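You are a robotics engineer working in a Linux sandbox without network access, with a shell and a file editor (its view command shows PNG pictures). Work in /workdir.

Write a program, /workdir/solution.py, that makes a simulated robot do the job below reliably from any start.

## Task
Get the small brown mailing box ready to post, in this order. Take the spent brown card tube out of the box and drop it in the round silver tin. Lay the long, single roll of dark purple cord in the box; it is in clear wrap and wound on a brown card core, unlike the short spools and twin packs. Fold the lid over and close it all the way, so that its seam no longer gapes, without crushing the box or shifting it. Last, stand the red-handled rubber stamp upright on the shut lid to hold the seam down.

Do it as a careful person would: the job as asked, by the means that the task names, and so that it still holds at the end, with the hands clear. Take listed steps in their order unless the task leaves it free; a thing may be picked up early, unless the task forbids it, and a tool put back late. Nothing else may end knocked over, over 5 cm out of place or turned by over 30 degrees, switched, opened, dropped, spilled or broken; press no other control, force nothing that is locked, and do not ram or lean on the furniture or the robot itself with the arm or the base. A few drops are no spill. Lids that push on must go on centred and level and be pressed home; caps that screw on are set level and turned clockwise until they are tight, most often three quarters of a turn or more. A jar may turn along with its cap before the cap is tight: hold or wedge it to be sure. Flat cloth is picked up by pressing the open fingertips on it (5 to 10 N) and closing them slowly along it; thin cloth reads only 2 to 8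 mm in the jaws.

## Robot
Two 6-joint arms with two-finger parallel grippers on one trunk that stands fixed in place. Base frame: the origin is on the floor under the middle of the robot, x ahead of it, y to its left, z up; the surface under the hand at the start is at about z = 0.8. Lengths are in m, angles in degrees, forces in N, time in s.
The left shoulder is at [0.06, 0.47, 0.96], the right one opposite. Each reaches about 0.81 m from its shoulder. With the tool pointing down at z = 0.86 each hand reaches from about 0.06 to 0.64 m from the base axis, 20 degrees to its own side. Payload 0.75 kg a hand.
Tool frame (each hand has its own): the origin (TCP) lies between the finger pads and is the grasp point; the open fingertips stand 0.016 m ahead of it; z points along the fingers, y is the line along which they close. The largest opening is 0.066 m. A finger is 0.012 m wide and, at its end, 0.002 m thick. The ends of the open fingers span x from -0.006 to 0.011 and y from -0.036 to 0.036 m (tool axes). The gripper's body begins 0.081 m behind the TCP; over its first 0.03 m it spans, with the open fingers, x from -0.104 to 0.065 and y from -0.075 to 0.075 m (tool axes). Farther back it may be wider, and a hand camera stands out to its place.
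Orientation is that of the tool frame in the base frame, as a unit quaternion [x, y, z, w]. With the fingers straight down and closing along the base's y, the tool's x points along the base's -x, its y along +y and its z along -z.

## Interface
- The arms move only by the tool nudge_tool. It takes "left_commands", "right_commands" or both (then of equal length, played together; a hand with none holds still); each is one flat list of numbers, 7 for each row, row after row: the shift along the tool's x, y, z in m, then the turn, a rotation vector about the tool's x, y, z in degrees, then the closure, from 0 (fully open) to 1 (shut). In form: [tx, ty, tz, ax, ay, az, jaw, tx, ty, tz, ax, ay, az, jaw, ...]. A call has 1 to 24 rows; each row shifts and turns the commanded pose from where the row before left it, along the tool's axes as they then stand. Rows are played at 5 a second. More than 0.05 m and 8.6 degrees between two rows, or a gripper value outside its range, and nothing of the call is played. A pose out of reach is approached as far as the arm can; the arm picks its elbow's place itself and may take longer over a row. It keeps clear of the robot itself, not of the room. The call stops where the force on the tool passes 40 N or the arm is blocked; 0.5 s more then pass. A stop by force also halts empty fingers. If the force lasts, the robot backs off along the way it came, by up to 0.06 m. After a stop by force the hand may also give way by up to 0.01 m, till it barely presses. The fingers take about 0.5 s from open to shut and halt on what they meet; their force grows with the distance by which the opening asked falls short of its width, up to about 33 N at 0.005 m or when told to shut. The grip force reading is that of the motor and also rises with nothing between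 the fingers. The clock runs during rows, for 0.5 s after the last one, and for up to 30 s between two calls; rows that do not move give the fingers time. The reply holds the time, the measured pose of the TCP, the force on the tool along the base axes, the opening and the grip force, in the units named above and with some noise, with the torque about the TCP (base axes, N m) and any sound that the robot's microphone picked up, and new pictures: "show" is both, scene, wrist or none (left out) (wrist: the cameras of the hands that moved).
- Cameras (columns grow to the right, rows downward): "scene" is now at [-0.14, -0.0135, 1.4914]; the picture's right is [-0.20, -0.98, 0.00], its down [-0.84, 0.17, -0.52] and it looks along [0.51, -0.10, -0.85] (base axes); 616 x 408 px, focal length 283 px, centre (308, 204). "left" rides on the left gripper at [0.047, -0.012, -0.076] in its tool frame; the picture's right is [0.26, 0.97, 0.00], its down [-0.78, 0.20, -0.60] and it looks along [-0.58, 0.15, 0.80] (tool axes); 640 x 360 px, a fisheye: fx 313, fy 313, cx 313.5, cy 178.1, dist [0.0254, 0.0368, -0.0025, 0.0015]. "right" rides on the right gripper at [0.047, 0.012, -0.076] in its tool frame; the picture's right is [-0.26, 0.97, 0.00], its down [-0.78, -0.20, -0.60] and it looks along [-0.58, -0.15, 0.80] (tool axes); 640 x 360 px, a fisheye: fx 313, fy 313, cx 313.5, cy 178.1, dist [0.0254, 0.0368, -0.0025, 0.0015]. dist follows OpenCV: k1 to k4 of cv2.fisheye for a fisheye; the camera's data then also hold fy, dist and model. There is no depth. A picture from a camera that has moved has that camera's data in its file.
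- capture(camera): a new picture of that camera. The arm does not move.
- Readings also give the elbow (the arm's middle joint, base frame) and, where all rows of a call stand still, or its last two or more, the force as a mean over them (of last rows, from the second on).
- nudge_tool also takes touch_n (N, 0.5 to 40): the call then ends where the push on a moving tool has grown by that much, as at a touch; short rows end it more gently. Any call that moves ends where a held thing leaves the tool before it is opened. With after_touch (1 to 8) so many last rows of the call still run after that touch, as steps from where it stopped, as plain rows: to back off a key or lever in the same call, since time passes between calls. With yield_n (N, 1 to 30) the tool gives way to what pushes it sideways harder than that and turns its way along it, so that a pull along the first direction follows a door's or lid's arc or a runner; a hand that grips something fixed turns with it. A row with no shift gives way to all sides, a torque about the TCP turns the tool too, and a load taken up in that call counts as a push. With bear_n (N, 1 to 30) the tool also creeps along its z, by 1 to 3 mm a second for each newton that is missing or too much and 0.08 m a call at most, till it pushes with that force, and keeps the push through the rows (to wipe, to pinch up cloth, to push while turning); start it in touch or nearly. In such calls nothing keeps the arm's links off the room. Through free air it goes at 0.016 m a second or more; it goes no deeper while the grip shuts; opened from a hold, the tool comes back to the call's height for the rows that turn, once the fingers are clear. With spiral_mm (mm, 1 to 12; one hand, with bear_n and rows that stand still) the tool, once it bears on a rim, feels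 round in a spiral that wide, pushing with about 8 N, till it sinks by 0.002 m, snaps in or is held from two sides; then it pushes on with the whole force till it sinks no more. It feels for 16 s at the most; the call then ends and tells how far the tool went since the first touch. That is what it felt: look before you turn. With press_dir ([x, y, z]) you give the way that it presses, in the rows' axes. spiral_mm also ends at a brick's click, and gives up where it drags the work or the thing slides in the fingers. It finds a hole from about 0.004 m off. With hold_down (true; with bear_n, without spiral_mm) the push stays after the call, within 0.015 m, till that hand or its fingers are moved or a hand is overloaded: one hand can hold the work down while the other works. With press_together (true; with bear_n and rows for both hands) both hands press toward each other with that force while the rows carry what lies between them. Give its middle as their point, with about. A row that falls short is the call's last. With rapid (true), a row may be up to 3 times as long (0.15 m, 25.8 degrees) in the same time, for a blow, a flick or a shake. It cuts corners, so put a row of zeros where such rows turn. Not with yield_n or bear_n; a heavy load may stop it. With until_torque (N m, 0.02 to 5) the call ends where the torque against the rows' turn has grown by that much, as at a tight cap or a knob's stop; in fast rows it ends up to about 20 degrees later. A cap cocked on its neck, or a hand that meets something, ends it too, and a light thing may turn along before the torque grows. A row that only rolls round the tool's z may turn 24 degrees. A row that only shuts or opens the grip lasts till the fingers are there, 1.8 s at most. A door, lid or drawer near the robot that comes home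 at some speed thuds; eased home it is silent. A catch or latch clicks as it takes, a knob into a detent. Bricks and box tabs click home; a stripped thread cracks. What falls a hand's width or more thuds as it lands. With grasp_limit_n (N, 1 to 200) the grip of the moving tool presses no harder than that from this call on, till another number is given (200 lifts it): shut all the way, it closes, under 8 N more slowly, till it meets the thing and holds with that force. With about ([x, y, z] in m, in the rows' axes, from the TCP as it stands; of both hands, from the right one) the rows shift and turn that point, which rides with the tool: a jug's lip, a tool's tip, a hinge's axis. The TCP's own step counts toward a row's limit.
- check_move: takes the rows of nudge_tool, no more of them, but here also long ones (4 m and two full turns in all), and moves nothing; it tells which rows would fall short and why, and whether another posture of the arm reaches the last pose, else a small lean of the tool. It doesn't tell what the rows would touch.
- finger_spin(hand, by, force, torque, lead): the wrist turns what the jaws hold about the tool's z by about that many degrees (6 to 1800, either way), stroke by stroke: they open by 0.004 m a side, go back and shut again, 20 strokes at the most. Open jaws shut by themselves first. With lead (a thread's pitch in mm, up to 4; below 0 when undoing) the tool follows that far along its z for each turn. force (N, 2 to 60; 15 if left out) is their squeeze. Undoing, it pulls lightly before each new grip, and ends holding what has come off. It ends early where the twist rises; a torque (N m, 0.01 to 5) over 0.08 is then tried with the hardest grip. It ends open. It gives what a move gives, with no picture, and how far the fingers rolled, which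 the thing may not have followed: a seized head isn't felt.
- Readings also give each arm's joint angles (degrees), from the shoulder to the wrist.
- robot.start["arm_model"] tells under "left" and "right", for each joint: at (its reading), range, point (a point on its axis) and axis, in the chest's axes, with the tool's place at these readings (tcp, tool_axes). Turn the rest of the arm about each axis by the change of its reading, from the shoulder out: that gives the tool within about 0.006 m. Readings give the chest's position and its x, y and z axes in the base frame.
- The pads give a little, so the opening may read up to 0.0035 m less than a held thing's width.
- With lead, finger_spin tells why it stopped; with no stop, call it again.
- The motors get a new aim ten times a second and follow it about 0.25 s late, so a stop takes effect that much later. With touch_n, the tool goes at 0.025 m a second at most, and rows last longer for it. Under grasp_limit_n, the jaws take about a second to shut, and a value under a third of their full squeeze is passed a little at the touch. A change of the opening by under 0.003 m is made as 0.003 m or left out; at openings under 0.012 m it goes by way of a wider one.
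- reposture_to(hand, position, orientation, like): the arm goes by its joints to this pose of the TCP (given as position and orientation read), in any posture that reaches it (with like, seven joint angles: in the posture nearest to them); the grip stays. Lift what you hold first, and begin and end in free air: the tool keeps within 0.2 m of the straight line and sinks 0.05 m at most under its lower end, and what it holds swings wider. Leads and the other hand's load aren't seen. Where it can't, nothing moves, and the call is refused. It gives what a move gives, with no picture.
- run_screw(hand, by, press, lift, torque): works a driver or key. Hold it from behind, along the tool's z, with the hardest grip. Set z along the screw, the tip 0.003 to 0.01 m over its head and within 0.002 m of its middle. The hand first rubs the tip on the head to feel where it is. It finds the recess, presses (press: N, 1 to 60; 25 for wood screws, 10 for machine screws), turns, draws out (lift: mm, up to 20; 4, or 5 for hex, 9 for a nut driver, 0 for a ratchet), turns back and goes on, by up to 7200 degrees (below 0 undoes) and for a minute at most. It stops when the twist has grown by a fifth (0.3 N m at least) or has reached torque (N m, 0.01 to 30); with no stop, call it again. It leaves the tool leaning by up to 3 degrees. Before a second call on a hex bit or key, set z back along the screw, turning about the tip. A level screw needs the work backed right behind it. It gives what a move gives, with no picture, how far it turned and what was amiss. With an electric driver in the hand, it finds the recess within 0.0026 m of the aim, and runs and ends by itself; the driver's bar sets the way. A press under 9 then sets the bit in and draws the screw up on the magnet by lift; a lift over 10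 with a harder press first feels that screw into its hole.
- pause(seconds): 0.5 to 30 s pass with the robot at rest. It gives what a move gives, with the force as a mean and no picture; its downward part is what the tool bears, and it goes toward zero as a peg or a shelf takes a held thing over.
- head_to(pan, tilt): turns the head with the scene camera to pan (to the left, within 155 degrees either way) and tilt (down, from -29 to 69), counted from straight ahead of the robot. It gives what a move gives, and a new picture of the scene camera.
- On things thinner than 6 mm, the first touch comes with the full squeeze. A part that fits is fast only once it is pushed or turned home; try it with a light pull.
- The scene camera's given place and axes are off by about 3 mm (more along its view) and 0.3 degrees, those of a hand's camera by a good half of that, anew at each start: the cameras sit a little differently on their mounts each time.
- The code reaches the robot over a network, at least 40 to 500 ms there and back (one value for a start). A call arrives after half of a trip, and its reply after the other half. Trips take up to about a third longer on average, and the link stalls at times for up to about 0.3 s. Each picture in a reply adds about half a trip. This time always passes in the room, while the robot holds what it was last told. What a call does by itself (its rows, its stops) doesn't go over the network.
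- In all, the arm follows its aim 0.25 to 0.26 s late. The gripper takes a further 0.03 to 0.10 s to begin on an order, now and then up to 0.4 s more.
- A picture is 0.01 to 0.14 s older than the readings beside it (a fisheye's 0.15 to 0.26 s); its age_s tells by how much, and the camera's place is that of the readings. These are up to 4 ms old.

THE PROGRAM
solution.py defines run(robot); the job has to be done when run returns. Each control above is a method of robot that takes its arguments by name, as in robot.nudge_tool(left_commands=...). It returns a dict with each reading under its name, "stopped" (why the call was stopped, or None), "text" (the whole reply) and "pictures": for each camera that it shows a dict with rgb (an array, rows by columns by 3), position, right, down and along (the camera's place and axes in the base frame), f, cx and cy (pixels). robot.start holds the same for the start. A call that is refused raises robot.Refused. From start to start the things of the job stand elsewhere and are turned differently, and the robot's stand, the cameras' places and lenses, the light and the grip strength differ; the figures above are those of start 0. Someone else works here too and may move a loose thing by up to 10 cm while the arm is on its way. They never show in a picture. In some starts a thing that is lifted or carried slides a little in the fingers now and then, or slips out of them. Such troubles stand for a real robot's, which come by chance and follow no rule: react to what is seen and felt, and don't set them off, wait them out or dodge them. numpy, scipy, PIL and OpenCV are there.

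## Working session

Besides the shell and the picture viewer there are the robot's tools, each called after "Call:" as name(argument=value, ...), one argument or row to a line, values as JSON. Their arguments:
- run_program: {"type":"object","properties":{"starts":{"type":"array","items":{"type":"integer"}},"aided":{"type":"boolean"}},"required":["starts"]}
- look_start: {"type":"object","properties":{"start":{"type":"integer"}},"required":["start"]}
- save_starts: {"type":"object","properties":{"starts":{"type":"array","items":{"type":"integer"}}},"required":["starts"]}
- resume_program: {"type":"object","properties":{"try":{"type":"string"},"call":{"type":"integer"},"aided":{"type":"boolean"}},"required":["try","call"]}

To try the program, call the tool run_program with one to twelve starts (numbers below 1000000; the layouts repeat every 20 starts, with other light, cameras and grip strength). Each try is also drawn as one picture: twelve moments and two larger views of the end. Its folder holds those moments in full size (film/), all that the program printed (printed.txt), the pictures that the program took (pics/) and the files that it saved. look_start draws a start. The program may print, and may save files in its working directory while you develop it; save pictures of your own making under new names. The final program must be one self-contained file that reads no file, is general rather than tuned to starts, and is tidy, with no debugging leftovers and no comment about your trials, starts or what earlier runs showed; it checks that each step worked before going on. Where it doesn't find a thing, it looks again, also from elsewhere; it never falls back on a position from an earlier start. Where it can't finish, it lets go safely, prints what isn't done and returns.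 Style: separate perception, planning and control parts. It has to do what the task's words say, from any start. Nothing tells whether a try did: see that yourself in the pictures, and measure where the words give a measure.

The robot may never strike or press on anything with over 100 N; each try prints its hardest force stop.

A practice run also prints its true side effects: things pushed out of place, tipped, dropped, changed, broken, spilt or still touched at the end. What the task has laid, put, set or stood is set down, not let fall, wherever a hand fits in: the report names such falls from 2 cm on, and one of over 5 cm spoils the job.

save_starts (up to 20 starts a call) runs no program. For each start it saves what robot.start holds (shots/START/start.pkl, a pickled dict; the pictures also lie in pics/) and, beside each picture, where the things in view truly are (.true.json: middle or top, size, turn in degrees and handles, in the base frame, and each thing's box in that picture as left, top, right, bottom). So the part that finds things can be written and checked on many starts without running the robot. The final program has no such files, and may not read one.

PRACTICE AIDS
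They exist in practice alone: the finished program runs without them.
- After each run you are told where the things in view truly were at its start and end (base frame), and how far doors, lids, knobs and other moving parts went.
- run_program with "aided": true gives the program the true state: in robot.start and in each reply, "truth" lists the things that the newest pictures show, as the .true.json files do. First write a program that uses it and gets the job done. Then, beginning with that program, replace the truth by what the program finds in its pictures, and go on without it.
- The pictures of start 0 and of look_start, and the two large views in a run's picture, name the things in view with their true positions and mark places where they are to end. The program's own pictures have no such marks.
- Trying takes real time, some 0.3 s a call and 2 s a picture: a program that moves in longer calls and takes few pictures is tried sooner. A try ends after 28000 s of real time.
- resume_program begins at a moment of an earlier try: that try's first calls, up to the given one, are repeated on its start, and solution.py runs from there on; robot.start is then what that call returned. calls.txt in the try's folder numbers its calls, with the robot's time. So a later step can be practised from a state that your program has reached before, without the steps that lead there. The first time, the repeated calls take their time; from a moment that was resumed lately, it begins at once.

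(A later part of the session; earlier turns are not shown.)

Call:
run_program(
  starts=[336,337,338,339,340,341,342,343,344,345,346,347],
)

```text
start 336: the program ran to its end; ended at 265 s after 92 calls; force stops 0; side effects: none; picture: runs/071_start336/film.png
truly, at the start (base frame, m): scrap tin top [0.408, -0.288, 0.804], turned 116.0 degrees; wrapped purple cone middle [0.444, 0.176, 0.815], turned -90.0 degrees; mailing box lid middle [0.318, 0.0, 0.901], turned to 110.0 degrees (shut 0.0, open 115.0); rubber stamp middle [0.329, -0.186, 0.839], turned -121.0 degrees; mailing box top top [0.314, 0.0, 0.905], turned 90.0 degrees; kraft mailing box middle [0.39, 0.0, 0.821], turned 90.0 degrees; scrap tin middle [0.408, -0.288, 0.825], turned 116.0 degrees; whale-fall blue cord spool middle [0.603, 0.089, 0.922], turned -90.0 degrees; prussian blue cord spool middle [0.603, 0.118, 0.922], turned -90.0 degrees; jade blue cord spool middle [0.603, 0.059, 0.922], turned -90.0 degrees; iceland blue cord spool middle [0.603, 0.148, 0.922], turned -90.0 degrees; kraft sample tray middle [0.62, 0.08, 0.944], turned -90.0 degrees; moonlight blue cord spool middle [0.632, 0.088, 0.956], turned -90.0 degrees; wave blue cord spool middle [0.632, 0.118, 0.956], turned -90.0 degrees; sea blue cord spool middle [0.632, 0.147, 0.956], turned -90.0 degrees; wrapped dusky rose spool middle [0.549, 0.158, 0.815], turned -17.0 degrees
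truly, at the end (base frame, m): spent card core middle [0.405, -0.288, 0.825], turned 179.0 degrees; scrap tin top [0.408, -0.288, 0.804], turned 116.0 degrees; mailing box top [0.391, 0.0, 0.804], turned 90.0 degrees; mailing box lid middle [0.4, 0.0, 0.842], turned to -0.0 degrees (shut 0.0, open 115.0); rubber stamp middle [0.403, -0.003, 0.883], turned -106.0 degrees; mailing box top top [0.406, 0.0, 0.844], turned 90.0 degrees; sponge middle [0.32, -0.6, 0.816]; scrap tin middle [0.408, -0.288, 0.825], turned 116.0 degrees; spray bottle trigger middle [0.388, -0.807, 1.025], turned to -0.0 degrees (shut 0.0, open 20.0); wrapped ivory spool middle [0.554, 0.444, 0.814], turned 46.0 degrees; wrapped coral spool middle [0.538, 0.336, 0.814], turned 72.0 degrees; wrapped lilac spool middle [0.527, 0.292, 0.814], turned 174.0 degrees; red cord sample sachet middle [0.55, -0.565, 0.801], turned -86.0 degrees; blue cord cone middle [0.605, 0.5, 0.862], turned -90.0 degrees; blossom twin pack middle [0.585, 0.389, 0.814], turned -52.0 degrees; green cord sample sachet middle [0.54, -0.645, 0.801], turned -96.0 degrees
truly, parts that move: mailing box lid turns from 0 (shut) to 115 (open) degrees: 110 at the start, -0 to 110.1 on the way, -0 at the end; bench scale tare button slides from 0 (shut) to 2 (open) mm: -0 at the start, -0 to -0 on the way, -0 at the end; spray bottle trigger turns from 0 (shut) to 20 (open) degrees: -0 at the start, -0 to -0 on the way, -0 at the end
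The box is ready to post.

start 337: the program ran to its end; ended at 246 s after 96 calls; force stops 0; side effects: none; picture: runs/071_start337/film.png
truly, at the start (base frame, m): spent card core middle [0.39, 0.05, 0.825], turned -90.0 degrees; scrap tin top [0.417, -0.159, 0.804], turned 1.0 degrees; wrapped purple cone middle [0.444, 0.226, 0.815], turned -90.0 degrees; mailing box top [0.39, 0.05, 0.804], turned 90.0 degrees; mailing box lid middle [0.318, 0.05, 0.901], turned to 110.0 degrees (shut 0.0, open 115.0); rubber stamp middle [0.346, -0.078, 0.839], turned 81.0 degrees; mailing box top top [0.314, 0.05, 0.905], turned 90.0 degrees; kraft mailing box middle [0.39, 0.05, 0.821], turned 90.0 degrees; scrap tin middle [0.417, -0.159, 0.825], turned 1.0 degrees; prussian blue cord spool middle [0.603, 0.168, 0.922], turned -90.0 degrees; iceland blue cord spool middle [0.603, 0.198, 0.922], turned -90.0 degrees; whale-fall blue cord spool middle [0.603, 0.139, 0.922], turned -90.0 degrees; jade blue cord spool middle [0.603, 0.109, 0.922], turned -90.0 degrees; wave blue cord spool middle [0.632, 0.168, 0.956], turned -90.0 degrees; sea blue cord spool middle [0.632, 0.197, 0.956], turned -90.0 degrees; moonlight blue cord spool middle [0.632, 0.138, 0.956], turned -90.0 degrees
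truly, at the end (base frame, m): spent card core middle [0.41, -0.164, 0.825], turned -154.0 degrees; mailing box top [0.391, 0.049, 0.804], turned 90.0 degrees; mailing box lid middle [0.4, 0.049, 0.842], turned to -0.0 degrees (shut 0.0, open 115.0); rubber stamp middle [0.412, 0.045, 0.883], turned 96.0 degrees; mailing box top top [0.406, 0.049, 0.844], turned 90.0 degrees; sponge middle [0.32, -0.55, 0.816]; wrapped coral spool middle [0.538, 0.386, 0.814], turned 72.0 degrees; wrapped lilac spool middle [0.527, 0.342, 0.814], turned 174.0 degrees; wrapped ivory spool middle [0.554, 0.494, 0.814], turned 46.0 degrees; spray bottle middle [0.42, -0.775, 0.935], turned -30.0 degrees; red cord sample sachet middle [0.55, -0.515, 0.801], turned -86.0 degrees; green cord sample sachet middle [0.54, -0.595, 0.801], turned -96.0 degrees; scrap tin middle [0.417, -0.159, 0.825], turned 1.0 degrees; blossom twin pack middle [0.585, 0.439, 0.814], turned -52.0 degrees; blue cord cone middle [0.605, 0.55, 0.862], turned -90.0 degrees
truly, parts that move: mailing box lid turns from 0 (shut) to 115 (open) degrees: 110 at the start, -0 to 110.1 on the way, -0 at the end; bench scale tare button slides from 0 (shut) to 2 (open) mm: -0 at the start, -0 to -0 on the way, -0 at the end; spray bottle trigger turns from 0 (shut) to 20 (open) degrees: -0 at the start, -0 to -0 on the way, -0 at the end
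The box is ready to post.

start 338: the program ran to its end; ended at 289 s after 118 calls; force stops 0; side effects: none; picture: runs/071_start338/film.png
truly, at the start (base frame, m): spent card core middle [0.39, 0.05, 0.825], turned -90.0 degrees; scrap tin top [0.421, -0.076, 0.804], turned 13.0 degrees; wrapped purple cone middle [0.444, 0.226, 0.815], turned -90.0 degrees; mailing box top [0.39, 0.05, 0.804], turned 90.0 degrees; mailing box lid middle [0.318, 0.05, 0.901], turned to 110.0 degrees (shut 0.0, open 115.0); rubber stamp middle [0.38, -0.212, 0.839], turned 82.0 degrees; mailing box top top [0.314, 0.05, 0.905], turned 90.0 degrees; iceland blue cord spool middle [0.603, 0.198, 0.922], turned -90.0 degrees; prussian blue cord spool middle [0.603, 0.168, 0.922], turned -90.0 degrees; sea blue cord spool middle [0.632, 0.197, 0.956], turned -90.0 degrees; whale-fall blue cord spool middle [0.603, 0.139, 0.922], turned -90.0 degrees; wave blue cord spool middle [0.632, 0.168, 0.956], turned -90.0 degrees; jade blue cord spool middle [0.603, 0.109, 0.922], turned -90.0 degrees; moonlight blue cord spool middle [0.632, 0.138, 0.956], turned -90.0 degrees; kraft sample tray middle [0.62, 0.13, 0.944], turned -90.0 degrees; kraft mailing box middle [0.39, 0.05, 0.821], turned 90.0 degrees
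truly, at the end (base frame, m): spent card core middle [0.418, -0.068, 0.815], turned -148.0 degrees; mailing box top [0.389, 0.049, 0.804], turned 90.0 degrees; mailing box lid middle [0.399, 0.049, 0.842], turned to -0.0 degrees (shut 0.0, open 115.0); rubber stamp middle [0.405, 0.055, 0.883], turned 81.0 degrees; mailing box top top [0.404, 0.049, 0.844], turned 90.0 degrees; sponge middle [0.32, -0.55, 0.816]; spray bottle trigger middle [0.388, -0.757, 1.025], turned to -0.0 degrees (shut 0.0, open 20.0); wrapped coral spool middle [0.538, 0.386, 0.814], turned 72.0 degrees; wrapped lilac spool middle [0.527, 0.342, 0.814], turned 174.0 degrees; wrapped ivory spool middle [0.554, 0.494, 0.814], turned 46.0 degrees; empty bobbin middle [0.535, 0.595, 0.822], turned 110.0 degrees; red cord sample sachet middle [0.55, -0.515, 0.801], turned -86.0 degrees; spray bottle middle [0.42, -0.775, 0.935], turned -30.0 degrees; green cord sample sachet middle [0.54, -0.595, 0.801], turned -96.0 degrees; blossom twin pack middle [0.585, 0.439, 0.814], turned -52.0 degrees; blue cord cone middle [0.605, 0.55, 0.862], turned -90.0 degrees
truly, parts that move: mailing box lid turns from 0 (shut) to 115 (open) degrees: 110 at the start, -0 to 110.1 on the way, -0 at the end; bench scale tare button slides from 0 (shut) to 2 (open) mm: -0 at the start, -0 to -0 on the way, -0 at the end; spray bottle trigger turns from 0 (shut) to 20 (open) degrees: -0 at the start, -0 to -0 on the way, -0 at the end
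The box is ready to post.

start 339: the program ran to its end; ended at 313 s after 118 calls; force stops 0; side effects: none; picture: runs/071_start339/film.png
truly, at the start (base frame, m): spent card core middle [0.39, 0.05, 0.825], turned -90.0 degrees; scrap tin top [0.319, -0.092, 0.804], turned 7.0 degrees; wrapped purple cone middle [0.444, 0.226, 0.815], turned -90.0 degrees; mailing box top [0.39, 0.05, 0.804], turned 90.0 degrees; mailing box lid middle [0.318, 0.05, 0.901], turned to 110.0 degrees (shut 0.0, open 115.0); rubber stamp middle [0.344, -0.358, 0.839], turned 59.0 degrees; mailing box top top [0.314, 0.05, 0.905], turned 90.0 degrees; scrap tin middle [0.319, -0.092, 0.825], turned 7.0 degrees; kraft mailing box middle [0.39, 0.05, 0.821], turned 90.0 degrees; prussian blue cord spool middle [0.603, 0.168, 0.922], turned -90.0 degrees; iceland blue cord spool middle [0.603, 0.198, 0.922], turned -90.0 degrees; whale-fall blue cord spool middle [0.603, 0.139, 0.922], turned -90.0 degrees; jade blue cord spool middle [0.603, 0.109, 0.922], turned -90.0 degrees; wave blue cord spool middle [0.632, 0.168, 0.956], turned -90.0 degrees; sea blue cord spool middle [0.632, 0.197, 0.956], turned -90.0 degrees; moonlight blue cord spool middle [0.632, 0.138, 0.956], turned -90.0 degrees
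truly, at the end (base frame, m): spent card core middle [0.313, -0.097, 0.825], turned -145.0 degrees; scrap tin top [0.319, -0.092, 0.804], turned 7.0 degrees; mailing box top [0.391, 0.049, 0.804], turned 90.0 degrees; mailing box lid middle [0.4, 0.049, 0.842], turned to -0.0 degrees (shut 0.0, open 115.0); rubber stamp middle [0.411, 0.047, 0.883], turned 119.0 degrees; mailing box top top [0.406, 0.049, 0.844], turned 90.0 degrees; sponge middle [0.32, -0.55, 0.816]; spray bottle trigger middle [0.388, -0.757, 1.025], turned to -0.0 degrees (shut 0.0, open 20.0); wrapped coral spool middle [0.538, 0.386, 0.814], turned 72.0 degrees; wrapped lilac spool middle [0.527, 0.341, 0.814], turned 174.0 degrees; wrapped ivory spool middle [0.554, 0.493, 0.814], turned 46.0 degrees; red cord sample sachet middle [0.55, -0.515, 0.801], turned -86.0 degrees; empty bobbin middle [0.535, 0.595, 0.822], turned 110.0 degrees; spray bottle middle [0.42, -0.775, 0.935], turned -30.0 degrees; green cord sample sachet middle [0.54, -0.595, 0.801], turned -96.0 degrees; empty bobbin middle [0.525, 0.64, 0.822], turned 70.0 degrees
truly, parts that move: mailing box lid turns from 0 (shut) to 115 (open) degrees: 110 at the start, -0 to 110.1 on the way, -0 at the end; bench scale tare button slides from 0 (shut) to 2 (open) mm: -0 at the start, -0 to -0 on the way, -0 at the end; spray bottle trigger turns from 0 (shut) to 20 (open) degrees: -0 at the start, -0 to -0 on the way, -0 at the end
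The box is ready to post.

start 340: the program ran to its end; ended at 244 s after 93 calls; force stops 0; side effects: none; picture: runs/071_start340/film.png
truly, at the start (base frame, m): spent card core middle [0.39, 0.0, 0.825], turned -90.0 degrees; scrap tin top [0.449, -0.274, 0.804], turned -103.0 degrees; wrapped purple cone middle [0.444, 0.176, 0.815], turned -90.0 degrees; mailing box top [0.39, 0.0, 0.804], turned 90.0 degrees; mailing box lid middle [0.318, 0.0, 0.901], turned to 110.0 degrees (shut 0.0, open 115.0); rubber stamp middle [0.276, -0.201, 0.839], turned -111.0 degrees; mailing box top top [0.314, 0.0, 0.905], turned 90.0 degrees; scrap tin middle [0.449, -0.274, 0.825], turned -103.0 degrees; kraft mailing box middle [0.39, 0.0, 0.821], turned 90.0 degrees; bench scale tare button middle [0.544, -0.255, 0.819], slid to -0.0 (shut 0.0, open 0.002); navy twin pack middle [0.562, -0.06, 0.814], turned -93.0 degrees; whale-fall blue cord spool middle [0.603, 0.089, 0.922], turned -90.0 degrees; prussian blue cord spool middle [0.603, 0.118, 0.922], turned -90.0 degrees; jade blue cord spool middle [0.603, 0.059, 0.922], turned -90.0 degrees; iceland blue cord spool middle [0.603, 0.148, 0.922], turned -90.0 degrees; bench scale middle [0.63, -0.2, 0.809], turned -90.0 degrees
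truly, at the end (base frame, m): spent card core middle [0.444, -0.274, 0.825], turned -180.0 degrees; scrap tin top [0.449, -0.274, 0.804], turned -103.0 degrees; wrapped purple cone middle [0.388, -0.002, 0.818], turned -178.0 degrees; mailing box top [0.391, 0.001, 0.804], turned 90.0 degrees; mailing box lid middle [0.4, 0.001, 0.842], turned to -0.0 degrees (shut 0.0, open 115.0); rubber stamp middle [0.409, 0.001, 0.883], turned -95.0 degrees; mailing box top top [0.406, 0.001, 0.844], turned 90.0 degrees; sponge middle [0.32, -0.6, 0.816]; scrap tin middle [0.449, -0.274, 0.825], turned -103.0 degrees; spray bottle trigger middle [0.388, -0.807, 1.025], turned to -0.0 degrees (shut 0.0, open 20.0); empty bobbin middle [0.535, 0.545, 0.822], turned 110.0 degrees; wrapped ivory spool middle [0.554, 0.443, 0.814], turned 46.0 degrees; wrapped coral spool middle [0.538, 0.336, 0.814], turned 72.0 degrees; wrapped lilac spool middle [0.527, 0.291, 0.814], turned 174.0 degrees; red cord sample sachet middle [0.55, -0.565, 0.801], turned -86.0 degrees; blue cord cone middle [0.605, 0.5, 0.862], turned -90.0 degrees
truly, parts that move: mailing box lid turns from 0 (shut) to 115 (open) degrees: 110 at the start, -0 to 110.1 on the way, -0 at the end; bench scale tare button slides from 0 (shut) to 2 (open) mm: -0 at the start, -0 to -0 on the way, -0 at the end; spray bottle trigger turns from 0 (shut) to 20 (open) degrees: -0 at the start, -0 to -0 on the way, -0 at the end; printer power switch turns from -12 (shut) to 12 (open) degrees: -12 at the start, -12 to -12 on the way, -12 at the end
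The box is ready to post.

start 341: the program ran to its end; ended at 261 s after 93 calls; force stops 0; side effects: none; picture: runs/071_start341/film.png
truly, at the start (base frame, m): spent card core middle [0.39, 0.0, 0.825], turned -90.0 degrees; scrap tin top [0.327, -0.153, 0.804], turned 58.0 degrees; wrapped purple cone middle [0.444, 0.176, 0.815], turned -90.0 degrees; mailing box top [0.39, 0.0, 0.804], turned 90.0 degrees; mailing box lid middle [0.318, 0.0, 0.901], turned to 110.0 degrees (shut 0.0, open 115.0); rubber stamp middle [0.267, -0.297, 0.839], turned 113.0 degrees; mailing box top top [0.314, 0.0, 0.905], turned 90.0 degrees; scrap tin middle [0.327, -0.153, 0.825], turned 58.0 degrees; kraft mailing box middle [0.39, 0.0, 0.821], turned 90.0 degrees; bench scale tare button middle [0.544, -0.255, 0.819], slid to -0.0 (shut 0.0, open 0.002); whale-fall blue cord spool middle [0.603, 0.089, 0.922], turned -90.0 degrees; prussian blue cord spool middle [0.603, 0.118, 0.922], turned -90.0 degrees; jade blue cord spool middle [0.603, 0.059, 0.922], turned -90.0 degrees; iceland blue cord spool middle [0.603, 0.148, 0.922], turned -90.0 degrees; kraft sample tray middle [0.62, 0.08, 0.944], turned -90.0 degrees; moonlight blue cord spool middle [0.632, 0.088, 0.956], turned -90.0 degrees
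truly, at the end (base frame, m): spent card core middle [0.322, -0.156, 0.825], turned -166.0 degrees; scrap tin top [0.327, -0.153, 0.804], turned 58.0 degrees; wrapped purple cone middle [0.376, -0.005, 0.818], turned -176.0 degrees; mailing box top [0.39, 0.001, 0.804], turned 91.0 degrees; mailing box lid middle [0.399, 0.001, 0.842], turned to -0.0 degrees (shut 0.0, open 115.0); rubber stamp middle [0.41, 0.004, 0.883], turned 127.0 degrees; mailing box top top [0.405, 0.002, 0.844], turned 91.0 degrees; sponge middle [0.32, -0.6, 0.816]; scrap tin middle [0.327, -0.153, 0.825], turned 58.0 degrees; empty bobbin middle [0.525, 0.59, 0.822], turned 70.0 degrees; wrapped ivory spool middle [0.554, 0.443, 0.814], turned 46.0 degrees; wrapped coral spool middle [0.538, 0.336, 0.814], turned 72.0 degrees; wrapped lilac spool middle [0.527, 0.291, 0.814], turned 174.0 degrees; red cord sample sachet middle [0.55, -0.565, 0.801], turned -86.0 degrees; blue cord cone middle [0.605, 0.5, 0.862], turned -90.0 degrees; blossom twin pack middle [0.585, 0.389, 0.814], turned -52.0 degrees
truly, parts that move: mailing box lid turns from 0 (shut) to 115 (open) degrees: 110 at the start, -0 to 110.3 on the way, -0 at the end; bench scale tare button slides from 0 (shut) to 2 (open) mm: -0 at the start, -0 to -0 on the way, -0 at the end; spray bottle trigger turns from 0 (shut) to 20 (open) degrees: -0 at the start, -0 to -0 on the way, -0 at the end
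The box is ready to post.

start 342: the program ran to its end; ended at 257 s after 106 calls; force stops 0; side effects: none; picture: runs/071_start342/film.png
truly, at the start (base frame, m): spent card core middle [0.39, 0.0, 0.825], turned -90.0 degrees; scrap tin top [0.303, -0.207, 0.804], turned -32.0 degrees; wrapped purple cone middle [0.444, 0.176, 0.815], turned -90.0 degrees; mailing box top [0.39, 0.0, 0.804], turned 90.0 degrees; mailing box lid middle [0.318, 0.0, 0.901], turned to 110.0 degrees (shut 0.0, open 115.0); rubber stamp middle [0.41, -0.277, 0.839], turned -136.0 degrees; mailing box top top [0.314, 0.0, 0.905], turned 90.0 degrees; scrap tin middle [0.303, -0.207, 0.825], turned -32.0 degrees; kraft mailing box middle [0.39, 0.0, 0.821], turned 90.0 degrees; bench scale tare button middle [0.544, -0.255, 0.819], slid to -0.0 (shut 0.0, open 0.002); whale-fall blue cord spool middle [0.603, 0.089, 0.922], turned -90.0 degrees; jade blue cord spool middle [0.603, 0.059, 0.922], turned -90.0 degrees; prussian blue cord spool middle [0.603, 0.118, 0.922], turned -90.0 degrees; iceland blue cord spool middle [0.603, 0.148, 0.922], turned -90.0 degrees; kraft sample tray middle [0.62, 0.08, 0.944], turned -90.0 degrees; moonlight blue cord spool middle [0.632, 0.088, 0.956], turned -90.0 degrees
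truly, at the end (base frame, m): spent card core middle [0.294, -0.214, 0.825], turned -163.0 degrees; scrap tin top [0.303, -0.207, 0.804], turned -32.0 degrees; wrapped purple cone middle [0.386, -0.002, 0.818], turned -178.0 degrees; mailing box top [0.391, 0.001, 0.804], turned 90.0 degrees; mailing box lid middle [0.4, 0.001, 0.842], turned to -0.0 degrees (shut 0.0, open 115.0); rubber stamp middle [0.41, -0.001, 0.883], turned -106.0 degrees; mailing box top top [0.406, 0.001, 0.844], turned 90.0 degrees; sponge middle [0.32, -0.6, 0.816]; scrap tin middle [0.303, -0.207, 0.825], turned -32.0 degrees; empty bobbin middle [0.535, 0.545, 0.822], turned 110.0 degrees; wrapped ivory spool middle [0.554, 0.443, 0.814], turned 46.0 degrees; wrapped coral spool middle [0.538, 0.336, 0.814], turned 72.0 degrees; wrapped lilac spool middle [0.527, 0.291, 0.814], turned 174.0 degrees; red cord sample sachet middle [0.55, -0.565, 0.801], turned -86.0 degrees; blue cord cone middle [0.605, 0.5, 0.862], turned -90.0 degrees; blossom twin pack middle [0.585, 0.389, 0.814], turned -52.0 degrees
truly, parts that move: mailing box lid turns from 0 (shut) to 115 (open) degrees: 110 at the start, -0 to 111.4 on the way, -0 at the end; bench scale tare button slides from 0 (shut) to 2 (open) mm: -0 at the start, -0 to -0 on the way, -0 at the end; spray bottle trigger turns from 0 (shut) to 20 (open) degrees: -0 at the start, -0 to -0 on the way, -0 at the end
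The box is ready to post.

start 343: the program ran to its end; ended at 246 s after 102 calls; force stops 0; side effects: none; picture: runs/071_start343/film.png
truly, at the start (base frame, m): spent card core middle [0.39, 0.0, 0.825], turned -90.0 degrees; scrap tin top [0.453, -0.295, 0.804], turned -90.0 degrees; wrapped purple cone middle [0.444, 0.176, 0.815], turned -90.0 degrees; mailing box top [0.39, 0.0, 0.804], turned 90.0 degrees; mailing box lid middle [0.318, 0.0, 0.901], turned to 110.0 degrees (shut 0.0, open 115.0); rubber stamp middle [0.333, -0.304, 0.839], turned 86.0 degrees; mailing box top top [0.314, 0.0, 0.905], turned 90.0 degrees; kraft mailing box middle [0.39, 0.0, 0.821], turned 90.0 degrees; scrap tin middle [0.453, -0.295, 0.825], turned -90.0 degrees; bench scale tare button middle [0.544, -0.255, 0.819], slid to -0.0 (shut 0.0, open 0.002); whale-fall blue cord spool middle [0.603, 0.089, 0.922], turned -90.0 degrees; jade blue cord spool middle [0.603, 0.059, 0.922], turned -90.0 degrees; prussian blue cord spool middle [0.603, 0.118, 0.922], turned -90.0 degrees; iceland blue cord spool middle [0.603, 0.148, 0.922], turned -90.0 degrees; navy twin pack middle [0.562, -0.06, 0.814], turned -93.0 degrees; moonlight blue cord spool middle [0.632, 0.088, 0.956], turned -90.0 degrees
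truly, at the end (base frame, m): spent card core middle [0.446, -0.299, 0.825], turned -169.0 degrees; scrap tin top [0.453, -0.295, 0.804], turned -90.0 degrees; wrapped purple cone middle [0.392, -0.001, 0.818], turned -179.0 degrees; mailing box top [0.391, 0.001, 0.804], turned 90.0 degrees; mailing box lid middle [0.4, 0.001, 0.842], turned to -0.0 degrees (shut 0.0, open 115.0); rubber stamp middle [0.41, 0.003, 0.883], turned 117.0 degrees; mailing box top top [0.406, 0.001, 0.844], turned 90.0 degrees; sponge middle [0.32, -0.6, 0.816]; scrap tin middle [0.453, -0.295, 0.825], turned -90.0 degrees; empty bobbin middle [0.535, 0.545, 0.822], turned 110.0 degrees; spray bottle trigger middle [0.388, -0.807, 1.025], turned to -0.0 degrees (shut 0.0, open 20.0); empty bobbin middle [0.525, 0.59, 0.822], turned 70.0 degrees; wrapped ivory spool middle [0.554, 0.444, 0.814], turned 46.0 degrees; wrapped coral spool middle [0.538, 0.336, 0.814], turned 72.0 degrees; wrapped lilac spool middle [0.527, 0.292, 0.814], turned 174.0 degrees; red cord sample sachet middle [0.55, -0.565, 0.801], turned -86.0 degrees
truly, parts that move: mailing box lid turns from 0 (shut) to 115 (open) degrees: 110 at the start, -0 to 110.2 on the way, -0 at the end; bench scale tare button slides from 0 (shut) to 2 (open) mm: -0 at the start, -0 to -0 on the way, -0 at the end; spray bottle trigger turns from 0 (shut) to 20 (open) degrees: -0 at the start, -0 to -0 on the way, -0 at the end
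The box is ready to post.

start 344: the program ran to its end; ended at 522 s after 202 calls; force stops 0; side effects: none; picture: runs/071_start344/film.png
truly, at the start (base frame, m): spent card core middle [0.39, 0.0, 0.825], turned -90.0 degrees; scrap tin top [0.445, -0.243, 0.804], turned 166.0 degrees; wrapped purple cone middle [0.444, 0.176, 0.815], turned -90.0 degrees; mailing box top [0.39, 0.0, 0.804], turned 90.0 degrees; mailing box lid middle [0.318, 0.0, 0.901], turned to 110.0 degrees (shut 0.0, open 115.0); rubber stamp middle [0.368, -0.342, 0.839], turned -89.0 degrees; mailing box top top [0.314, 0.0, 0.905], turned 90.0 degrees; kraft mailing box middle [0.39, 0.0, 0.821], turned 90.0 degrees; scrap tin middle [0.445, -0.243, 0.825], turned 166.0 degrees; whale-fall blue cord spool middle [0.603, 0.089, 0.922], turned -90.0 degrees; prussian blue cord spool middle [0.603, 0.118, 0.922], turned -90.0 degrees; jade blue cord spool middle [0.603, 0.059, 0.922], turned -90.0 degrees; iceland blue cord spool middle [0.603, 0.148, 0.922], turned -90.0 degrees; kraft sample tray middle [0.62, 0.08, 0.944], turned -90.0 degrees; moonlight blue cord spool middle [0.632, 0.088, 0.956], turned -90.0 degrees; wave blue cord spool middle [0.632, 0.118, 0.956], turned -90.0 degrees
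truly, at the end (base frame, m): spent card core middle [0.439, -0.245, 0.825], turned -180.0 degrees; scrap tin top [0.445, -0.243, 0.804], turned 166.0 degrees; wrapped purple cone middle [0.388, -0.002, 0.818], turned -177.0 degrees; mailing box top [0.394, 0.0, 0.804], turned 90.0 degrees; mailing box lid middle [0.403, 0.0, 0.842], turned to -0.0 degrees (shut 0.0, open 115.0); rubber stamp middle [0.412, 0.002, 0.883], turned -59.0 degrees; mailing box top top [0.409, 0.0, 0.844], turned 90.0 degrees; sponge middle [0.32, -0.6, 0.816]; scrap tin middle [0.445, -0.243, 0.825], turned 166.0 degrees; wrapped ivory spool middle [0.554, 0.444, 0.814], turned 46.0 degrees; wrapped coral spool middle [0.538, 0.336, 0.814], turned 72.0 degrees; wrapped lilac spool middle [0.527, 0.292, 0.814], turned 174.0 degrees; red cord sample sachet middle [0.55, -0.565, 0.801], turned -86.0 degrees; blue cord cone middle [0.605, 0.5, 0.862], turned -90.0 degrees; blossom twin pack middle [0.585, 0.389, 0.814], turned -52.0 degrees; green cord sample sachet middle [0.54, -0.645, 0.801], turned -96.0 degrees
truly, parts that move: mailing box lid turns from 0 (shut) to 115 (open) degrees: 110 at the start, -0 to 115 on the way, -0 at the end; bench scale tare button slides from 0 (shut) to 2 (open) mm: -0 at the start, -0 to -0 on the way, -0 at the end; spray bottle trigger turns from 0 (shut) to 20 (open) degrees: -0 at the start, -0 to -0 on the way, -0 at the end
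The box is ready to post.

start 345: the program ran to its end; ended at 230 s after 92 calls; force stops 0; side effects: none; picture: runs/071_start345/film.png
truly, at the start (base frame, m): spent card core middle [0.39, 0.1, 0.825], turned -90.0 degrees; scrap tin top [0.412, -0.088, 0.804], turned -139.0 degrees; wrapped purple cone middle [0.444, 0.276, 0.815], turned -90.0 degrees; mailing box top [0.39, 0.1, 0.804], turned 90.0 degrees; mailing box lid middle [0.318, 0.1, 0.901], turned to 110.0 degrees (shut 0.0, open 115.0); rubber stamp middle [0.3, -0.183, 0.839], turned 72.0 degrees; mailing box top top [0.314, 0.1, 0.905], turned 90.0 degrees; scrap tin middle [0.412, -0.088, 0.825], turned -139.0 degrees; kraft mailing box middle [0.39, 0.1, 0.821], turned 90.0 degrees; prussian blue cord spool middle [0.603, 0.218, 0.922], turned -90.0 degrees; whale-fall blue cord spool middle [0.603, 0.189, 0.922], turned -90.0 degrees; iceland blue cord spool middle [0.603, 0.248, 0.922], turned -90.0 degrees; jade blue cord spool middle [0.603, 0.159, 0.922], turned -90.0 degrees; wave blue cord spool middle [0.632, 0.218, 0.956], turned -90.0 degrees; moonlight blue cord spool middle [0.632, 0.188, 0.956], turned -90.0 degrees; sea blue cord spool middle [0.632, 0.247, 0.956], turned -90.0 degrees
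truly, at the end (base frame, m): spent card core middle [0.419, -0.094, 0.825], turned -27.0 degrees; scrap tin top [0.412, -0.088, 0.804], turned -139.0 degrees; mailing box top [0.391, 0.098, 0.804], turned 90.0 degrees; mailing box lid middle [0.4, 0.098, 0.842], turned to -0.0 degrees (shut 0.0, open 115.0); rubber stamp middle [0.41, 0.099, 0.883], turned 72.0 degrees; mailing box top top [0.406, 0.098, 0.844], turned 90.0 degrees; sponge middle [0.32, -0.5, 0.816]; spray bottle trigger middle [0.388, -0.707, 1.025], turned to -0.0 degrees (shut 0.0, open 20.0); spray bottle middle [0.42, -0.725, 0.935], turned -30.0 degrees; wrapped lilac spool middle [0.527, 0.392, 0.814], turned 174.0 degrees; wrapped coral spool middle [0.538, 0.436, 0.814], turned 72.0 degrees; red cord sample sachet middle [0.55, -0.465, 0.801], turned -86.0 degrees; green cord sample sachet middle [0.54, -0.545, 0.801], turned -96.0 degrees; wrapped ivory spool middle [0.554, 0.544, 0.814], turned 46.0 degrees; blossom twin pack middle [0.585, 0.489, 0.814], turned -52.0 degrees; yellow cord sample sachet middle [0.55, -0.625, 0.801], turned -81.0 degrees
truly, parts that move: mailing box lid turns from 0 (shut) to 115 (open) degrees: 110 at the start, -0 to 110.1 on the way, -0 at the end; bench scale tare button slides from 0 (shut) to 2 (open) mm: -0 at the start, -0 to -0 on the way, -0 at the end; spray bottle trigger turns from 0 (shut) to 20 (open) degrees: -0 at the start, -0 to -0 on the way, -0 at the end
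The box is ready to post.

start 346: the program ran to its end; ended at 228 s after 90 calls; force stops 0; side effects: none; picture: runs/071_start346/film.png
truly, at the start (base frame, m): spent card core middle [0.39, 0.0, 0.825], turned -90.0 degrees; scrap tin top [0.44, -0.137, 0.804], turned 20.0 degrees; wrapped purple cone middle [0.444, 0.176, 0.815], turned -90.0 degrees; mailing box top [0.39, 0.0, 0.804], turned 90.0 degrees; mailing box lid middle [0.318, 0.0, 0.901], turned to 110.0 degrees (shut 0.0, open 115.0); rubber stamp middle [0.296, -0.259, 0.839], turned -105.0 degrees; mailing box top top [0.314, 0.0, 0.905], turned 90.0 degrees; kraft mailing box middle [0.39, 0.0, 0.821], turned 90.0 degrees; scrap tin middle [0.44, -0.137, 0.825], turned 20.0 degrees; whale-fall blue cord spool middle [0.603, 0.089, 0.922], turned -90.0 degrees; prussian blue cord spool middle [0.603, 0.118, 0.922], turned -90.0 degrees; jade blue cord spool middle [0.603, 0.059, 0.922], turned -90.0 degrees; iceland blue cord spool middle [0.603, 0.148, 0.922], turned -90.0 degrees; kraft sample tray middle [0.62, 0.08, 0.944], turned -90.0 degrees; moonlight blue cord spool middle [0.632, 0.088, 0.956], turned -90.0 degrees; wave blue cord spool middle [0.632, 0.118, 0.956], turned -90.0 degrees
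truly, at the end (base frame, m): spent card core middle [0.435, -0.141, 0.825], turned -165.0 degrees; scrap tin top [0.44, -0.137, 0.804], turned 20.0 degrees; mailing box top [0.391, -0.001, 0.804], turned 90.0 degrees; mailing box lid middle [0.401, -0.001, 0.842], turned to -0.0 degrees (shut 0.0, open 115.0); rubber stamp middle [0.41, 0.001, 0.883], turned -91.0 degrees; mailing box top top [0.406, -0.001, 0.844], turned 90.0 degrees; sponge middle [0.32, -0.6, 0.816]; spray bottle trigger middle [0.388, -0.807, 1.025], turned to -0.0 degrees (shut 0.0, open 20.0); empty bobbin middle [0.525, 0.59, 0.822], turned 70.0 degrees; wrapped ivory spool middle [0.554, 0.443, 0.814], turned 46.0 degrees; wrapped coral spool middle [0.538, 0.336, 0.814], turned 72.0 degrees; red cord sample sachet middle [0.55, -0.565, 0.801], turned -86.0 degrees; wrapped lilac spool middle [0.527, 0.291, 0.814], turned 174.0 degrees; blue cord cone middle [0.605, 0.5, 0.862], turned -90.0 degrees; green cord sample sachet middle [0.54, -0.645, 0.801], turned -96.0 degrees; blossom twin pack middle [0.585, 0.389, 0.814], turned -52.0 degrees
truly, parts that move: mailing box lid turns from 0 (shut) to 115 (open) degrees: 110 at the start, -0 to 110.4 on the way, -0 at the end; bench scale tare button slides from 0 (shut) to 2 (open) mm: -0 at the start, -0 to -0 on the way, -0 at the end; spray bottle trigger turns from 0 (shut) to 20 (open) degrees: -0 at the start, -0 to -0 on the way, -0 at the end
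The box is ready to post.

start 347: the program ran to its end; ended at 231 s after 91 calls; force stops 0; side effects: none; picture: runs/071_start347/film.png
truly, at the start (base frame, m): spent card core middle [0.39, 0.0, 0.825], turned -90.0 degrees; scrap tin top [0.407, -0.234, 0.804], turned 25.0 degrees; wrapped purple cone middle [0.444, 0.176, 0.815], turned -90.0 degrees; mailing box top [0.39, 0.0, 0.804], turned 90.0 degrees; mailing box lid middle [0.318, 0.0, 0.901], turned to 110.0 degrees (shut 0.0, open 115.0); rubber stamp middle [0.313, -0.305, 0.839], turned 134.0 degrees; mailing box top top [0.314, 0.0, 0.905], turned 90.0 degrees; kraft mailing box middle [0.39, 0.0, 0.821], turned 90.0 degrees; scrap tin middle [0.407, -0.234, 0.825], turned 25.0 degrees; prussian blue cord spool middle [0.603, 0.118, 0.922], turned -90.0 degrees; iceland blue cord spool middle [0.603, 0.148, 0.922], turned -90.0 degrees; whale-fall blue cord spool middle [0.603, 0.089, 0.922], turned -90.0 degrees; jade blue cord spool middle [0.603, 0.059, 0.922], turned -90.0 degrees; wrapped dusky rose spool middle [0.549, 0.158, 0.815], turned -17.0 degrees; wave blue cord spool middle [0.632, 0.118, 0.956], turned -90.0 degrees; sea blue cord spool middle [0.632, 0.147, 0.956], turned -90.0 degrees
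truly, at the end (base frame, m): spent card core middle [0.406, -0.237, 0.825], turned 179.0 degrees; scrap tin top [0.407, -0.234, 0.804], turned 25.0 degrees; wrapped purple cone middle [0.391, -0.001, 0.818], turned 179.0 degrees; mailing box top [0.39, 0.0, 0.804], turned 90.0 degrees; mailing box lid middle [0.399, 0.0, 0.842], turned to -0.0 degrees (shut 0.0, open 115.0); rubber stamp middle [0.41, 0.001, 0.883], turned 163.0 degrees; mailing box top top [0.405, 0.0, 0.844], turned 90.0 degrees; sponge middle [0.32, -0.6, 0.816]; scrap tin middle [0.407, -0.234, 0.825], turned 25.0 degrees; spray bottle trigger middle [0.388, -0.807, 1.025], turned to -0.0 degrees (shut 0.0, open 20.0); empty bobbin middle [0.525, 0.59, 0.822], turned 70.0 degrees; wrapped ivory spool middle [0.554, 0.444, 0.814], turned 46.0 degrees; wrapped coral spool middle [0.538, 0.336, 0.814], turned 72.0 degrees; wrapped lilac spool middle [0.527, 0.292, 0.814], turned 174.0 degrees; red cord sample sachet middle [0.55, -0.565, 0.801], turned -86.0 degrees; blue cord cone middle [0.605, 0.5, 0.862], turned -90.0 degrees
truly, parts that move: mailing box lid turns from 0 (shut) to 115 (open) degrees: 110 at the start, -0 to 110.1 on the way, -0 at the end; bench scale tare button slides from 0 (shut) to 2 (open) mm: -0 at the start, -0 to -0 on the way, -0 at the end; spray bottle trigger turns from 0 (shut) to 20 (open) degrees: -0 at the start, -0 to -0 on the way, -0 at the end
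The box is ready to post.
```

```bash
cd /workdir/dev; cat fin.py; python3 fin.py 071; cat ../runs/071_start344/printed.txt; cut -c1-170 ../runs/071_start344/calls.txt | head -210
```

```text
import sys,glob,os,json,numpy as np,cv2
rows=[]
for d in sorted(glob.glob(f'../runs/{sys.argv[1]}_start*')):
    pics=sorted(os.path.basename(p) for p in glob.glob(d+'/pics/*.png'))[3:]
    hand=[i for i,p in enumerate(pics) if 'scene' not in p]
    # the look after the fold: last hand picture from far that is followed at once by two head pictures
    k=[i for i in hand if i+2<len(pics) and all('scene' in pics[i+j] and int(pics[i+j][:3])<=int(pics[i][:3])+j+1 for j in (1,2))]
    fold=k[-1]; before=max(i for i in hand if i<fold)
    tiles=[]
    for p in (pics[before],pics[hand[-1]]):
        im=cv2.imread(f'{d}/pics/{p}')[0:300,170:470]
        im=cv2.resize(im,(230,230),interpolation=cv2.INTER_AREA)
        cv2.putText(im,d[-3:]+' '+p[:3],(3,14),0,0.5,(0,255,255),1); tiles.append(im)
    rows.append(np.hstack(tiles))
while len(rows)%3: rows.append(rows[0]*0)
cv2.imwrite('m.png',np.vstack([np.hstack(rows[i:i+3]) for i in range(0,len(rows),3)]))
The box is ready to post.
1 4.0 s nudge_tool
2 7.2 s nudge_tool
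3 8.7 s head_to
4 27.6 s nudge_tool
5 28.6 s nudge_tool
6 30.1 s head_to
7 33.3 s nudge_tool
8 34.3 s nudge_tool
9 45.8 s nudge_tool
10 47.8 s nudge_tool
11 48.8 s nudge_tool
12 50.3 s nudge_tool
13 52.1 s nudge_tool
14 54.3 s nudge_tool
15 56.4 s nudge_tool
16 61.9 s nudge_tool
17 62.9 s nudge_tool
18 65.8 s nudge_tool
19 68.5 s nudge_tool
20 69.9 s nudge_tool
21 72.9 s nudge_tool
22 74.2 s head_to
23 76.0 s head_to
24 78.0 s nudge_tool
25 80.3 s nudge_tool
26 81.3 s nudge_tool
27 88.7 s nudge_tool
28 92.8 s nudge_tool
29 93.8 s nudge_tool
30 95.2 s head_to
31 100.7 s nudge_tool
32 101.6 s nudge_tool
33 108.4 s nudge_tool
34 109.4 s nudge_tool
35 110.9 s head_to
36 112.8 s head_to
37 114.7 s nudge_tool
38 115.7 s nudge_tool
39 122.7 s nudge_tool
40 124.0 s head_to
41 131.2 s nudge_tool
42 132.2 s nudge_tool
43 139.7 s nudge_tool
44 145.1 s nudge_tool
45 146.1 s nudge_tool
46 147.1 s nudge_tool
47 148.6 s nudge_tool
48 150.0 s nudge_tool
49 151.0 s nudge_tool
50 153.8 s nudge_tool
51 155.6 s nudge_tool
52 157.4 s nudge_tool
53 159.9 s nudge_tool
54 160.9 s nudge_tool
55 162.5 s nudge_tool
56 163.7 s nudge_tool
57 164.9 s nudge_tool
58 168.1 s nudge_tool
59 169.5 s nudge_tool
60 171.5 s nudge_tool
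61 172.9 s nudge_tool
62 174.4 s nudge_tool
63 180.0 s nudge_tool
64 181.4 s nudge_tool
65 183.4 s nudge_tool
66 184.7 s head_to
67 186.7 s head_to
68 191.0 s nudge_tool
69 192.0 s nudge_tool
70 202.2 s nudge_tool
71 203.2 s nudge_tool
72 205.1 s nudge_tool
73 206.1 s nudge_tool
74 207.1 s nudge_tool
75 208.5 s nudge_tool
76 211.7 s nudge_tool
77 213.9 s nudge_tool
78 215.5 s nudge_tool
79 218.4 s nudge_tool
80 222.4 s nudge_tool
81 224.6 s nudge_tool
82 226.7 s nudge_tool
83 227.9 s head_to
84 229.8 s head_to
85 234.9 s nudge_tool
86 236.3 s nudge_tool
87 237.3 s nudge_tool
88 247.5 s nudge_tool
89 248.5 s nudge_tool
90 250.2 s nudge_tool
91 251.6 s nudge_tool
92 254.4 s nudge_tool
93 256.8 s nudge_tool
94 258.4 s nudge_tool
95 260.2 s nudge_tool
96 261.2 s nudge_tool
97 262.7 s nudge_tool
98 263.7 s nudge_tool
99 266.5 s nudge_tool
100 267.9 s nudge_tool
101 269.9 s nudge_tool
102 271.4 s nudge_tool
103 272.6 s nudge_tool
104 273.6 s nudge_tool
105 279.2 s nudge_tool
106 280.6 s nudge_tool
107 282.7 s nudge_tool
108 284.0 s head_to
109 285.9 s head_to
110 289.6 s nudge_tool
111 290.6 s nudge_tool
112 298.9 s nudge_tool
113 299.9 s nudge_tool
114 301.6 s nudge_tool
115 303.0 s nudge_tool
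116 306.2 s nudge_tool
117 308.4 s nudge_tool
118 310.0 s nudge_tool
119 313.1 s nudge_tool
120 317.3 s nudge_tool
121 318.7 s nudge_tool
122 320.5 s nudge_tool
123 321.8 s head_to
124 323.7 s head_to
125 328.6 s nudge_tool
126 330.1 s nudge_tool
127 331.1 s nudge_tool
128 341.4 s nudge_tool
129 342.4 s nudge_tool
130 344.0 s nudge_tool
131 345.4 s nudge_tool
132 348.2 s nudge_tool
133 350.2 s nudge_tool
134 351.8 s nudge_tool
135 353.5 s nudge_tool
136 355.3 s pause
137 357.5 s nudge_tool
138 358.8 s head_to
139 360.6 s head_to
140 365.5 s nudge_tool
141 367.6 s nudge_tool
142 368.6 s nudge_tool
143 377.8 s nudge_tool
144 378.8 s nudge_tool
145 380.7 s nudge_tool
146 382.1 s nudge_tool
147 385.1 s nudge_tool
148 386.9 s nudge_tool
149 388.5 s nudge_tool
150 390.4 s nudge_tool
151 392.0 s nudge_tool
152 393.6 s nudge_tool
153 395.3 s nudge_tool
154 396.5 s nudge_tool
155 398.3 s nudge_tool
156 399.9 s nudge_tool
157 401.5 s nudge_tool
158 403.1 s nudge_tool
159 404.3 s nudge_tool
160 405.3 s nudge_tool
161 406.9 s head_to
162 408.8 s nudge_tool
163 411.6 s nudge_tool
164 413.9 s nudge_tool
165 416.7 s nudge_tool
166 418.3 s nudge_tool
167 419.7 s nudge_tool
168 420.7 s nudge_tool
169 431.9 s nudge_tool
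170 436.3 s nudge_tool
171 442.1 s nudge_tool
172 447.7 s nudge_tool
173 452.3 s nudge_tool
174 454.1 s nudge_tool
175 456.1 s nudge_tool
176 458.3 s nudge_tool
177 459.9 s nudge_tool
178 460.9 s nudge_tool
179 462.3 s head_to
180 465.0 s head_to
181 468.6 s nudge_tool
182 469.6 s nudge_tool
183 476.0 s nudge_tool
184 477.0 s nudge_tool
185 478.7 s nudge_tool
186 480.6 s nudge_tool
187 481.6 s nudge_tool
188 484.4 s nudge_tool
189 486.0 s nudge_tool
190 492.1 s nudge_tool
191 494.5 s nudge_tool
192 495.5 s nudge_tool
193 498.5 s nudge_tool
194 499.5 s nudge_tool
195 500.5 s nudge_tool
196 503.3 s nudge_tool
197 505.5 s nudge_tool
198 507.5 s nudge_tool
199 509.2 s nudge_tool
200 510.6 s nudge_tool
201 511.6 s nudge_tool
202 521.4 s nudge_tool
```

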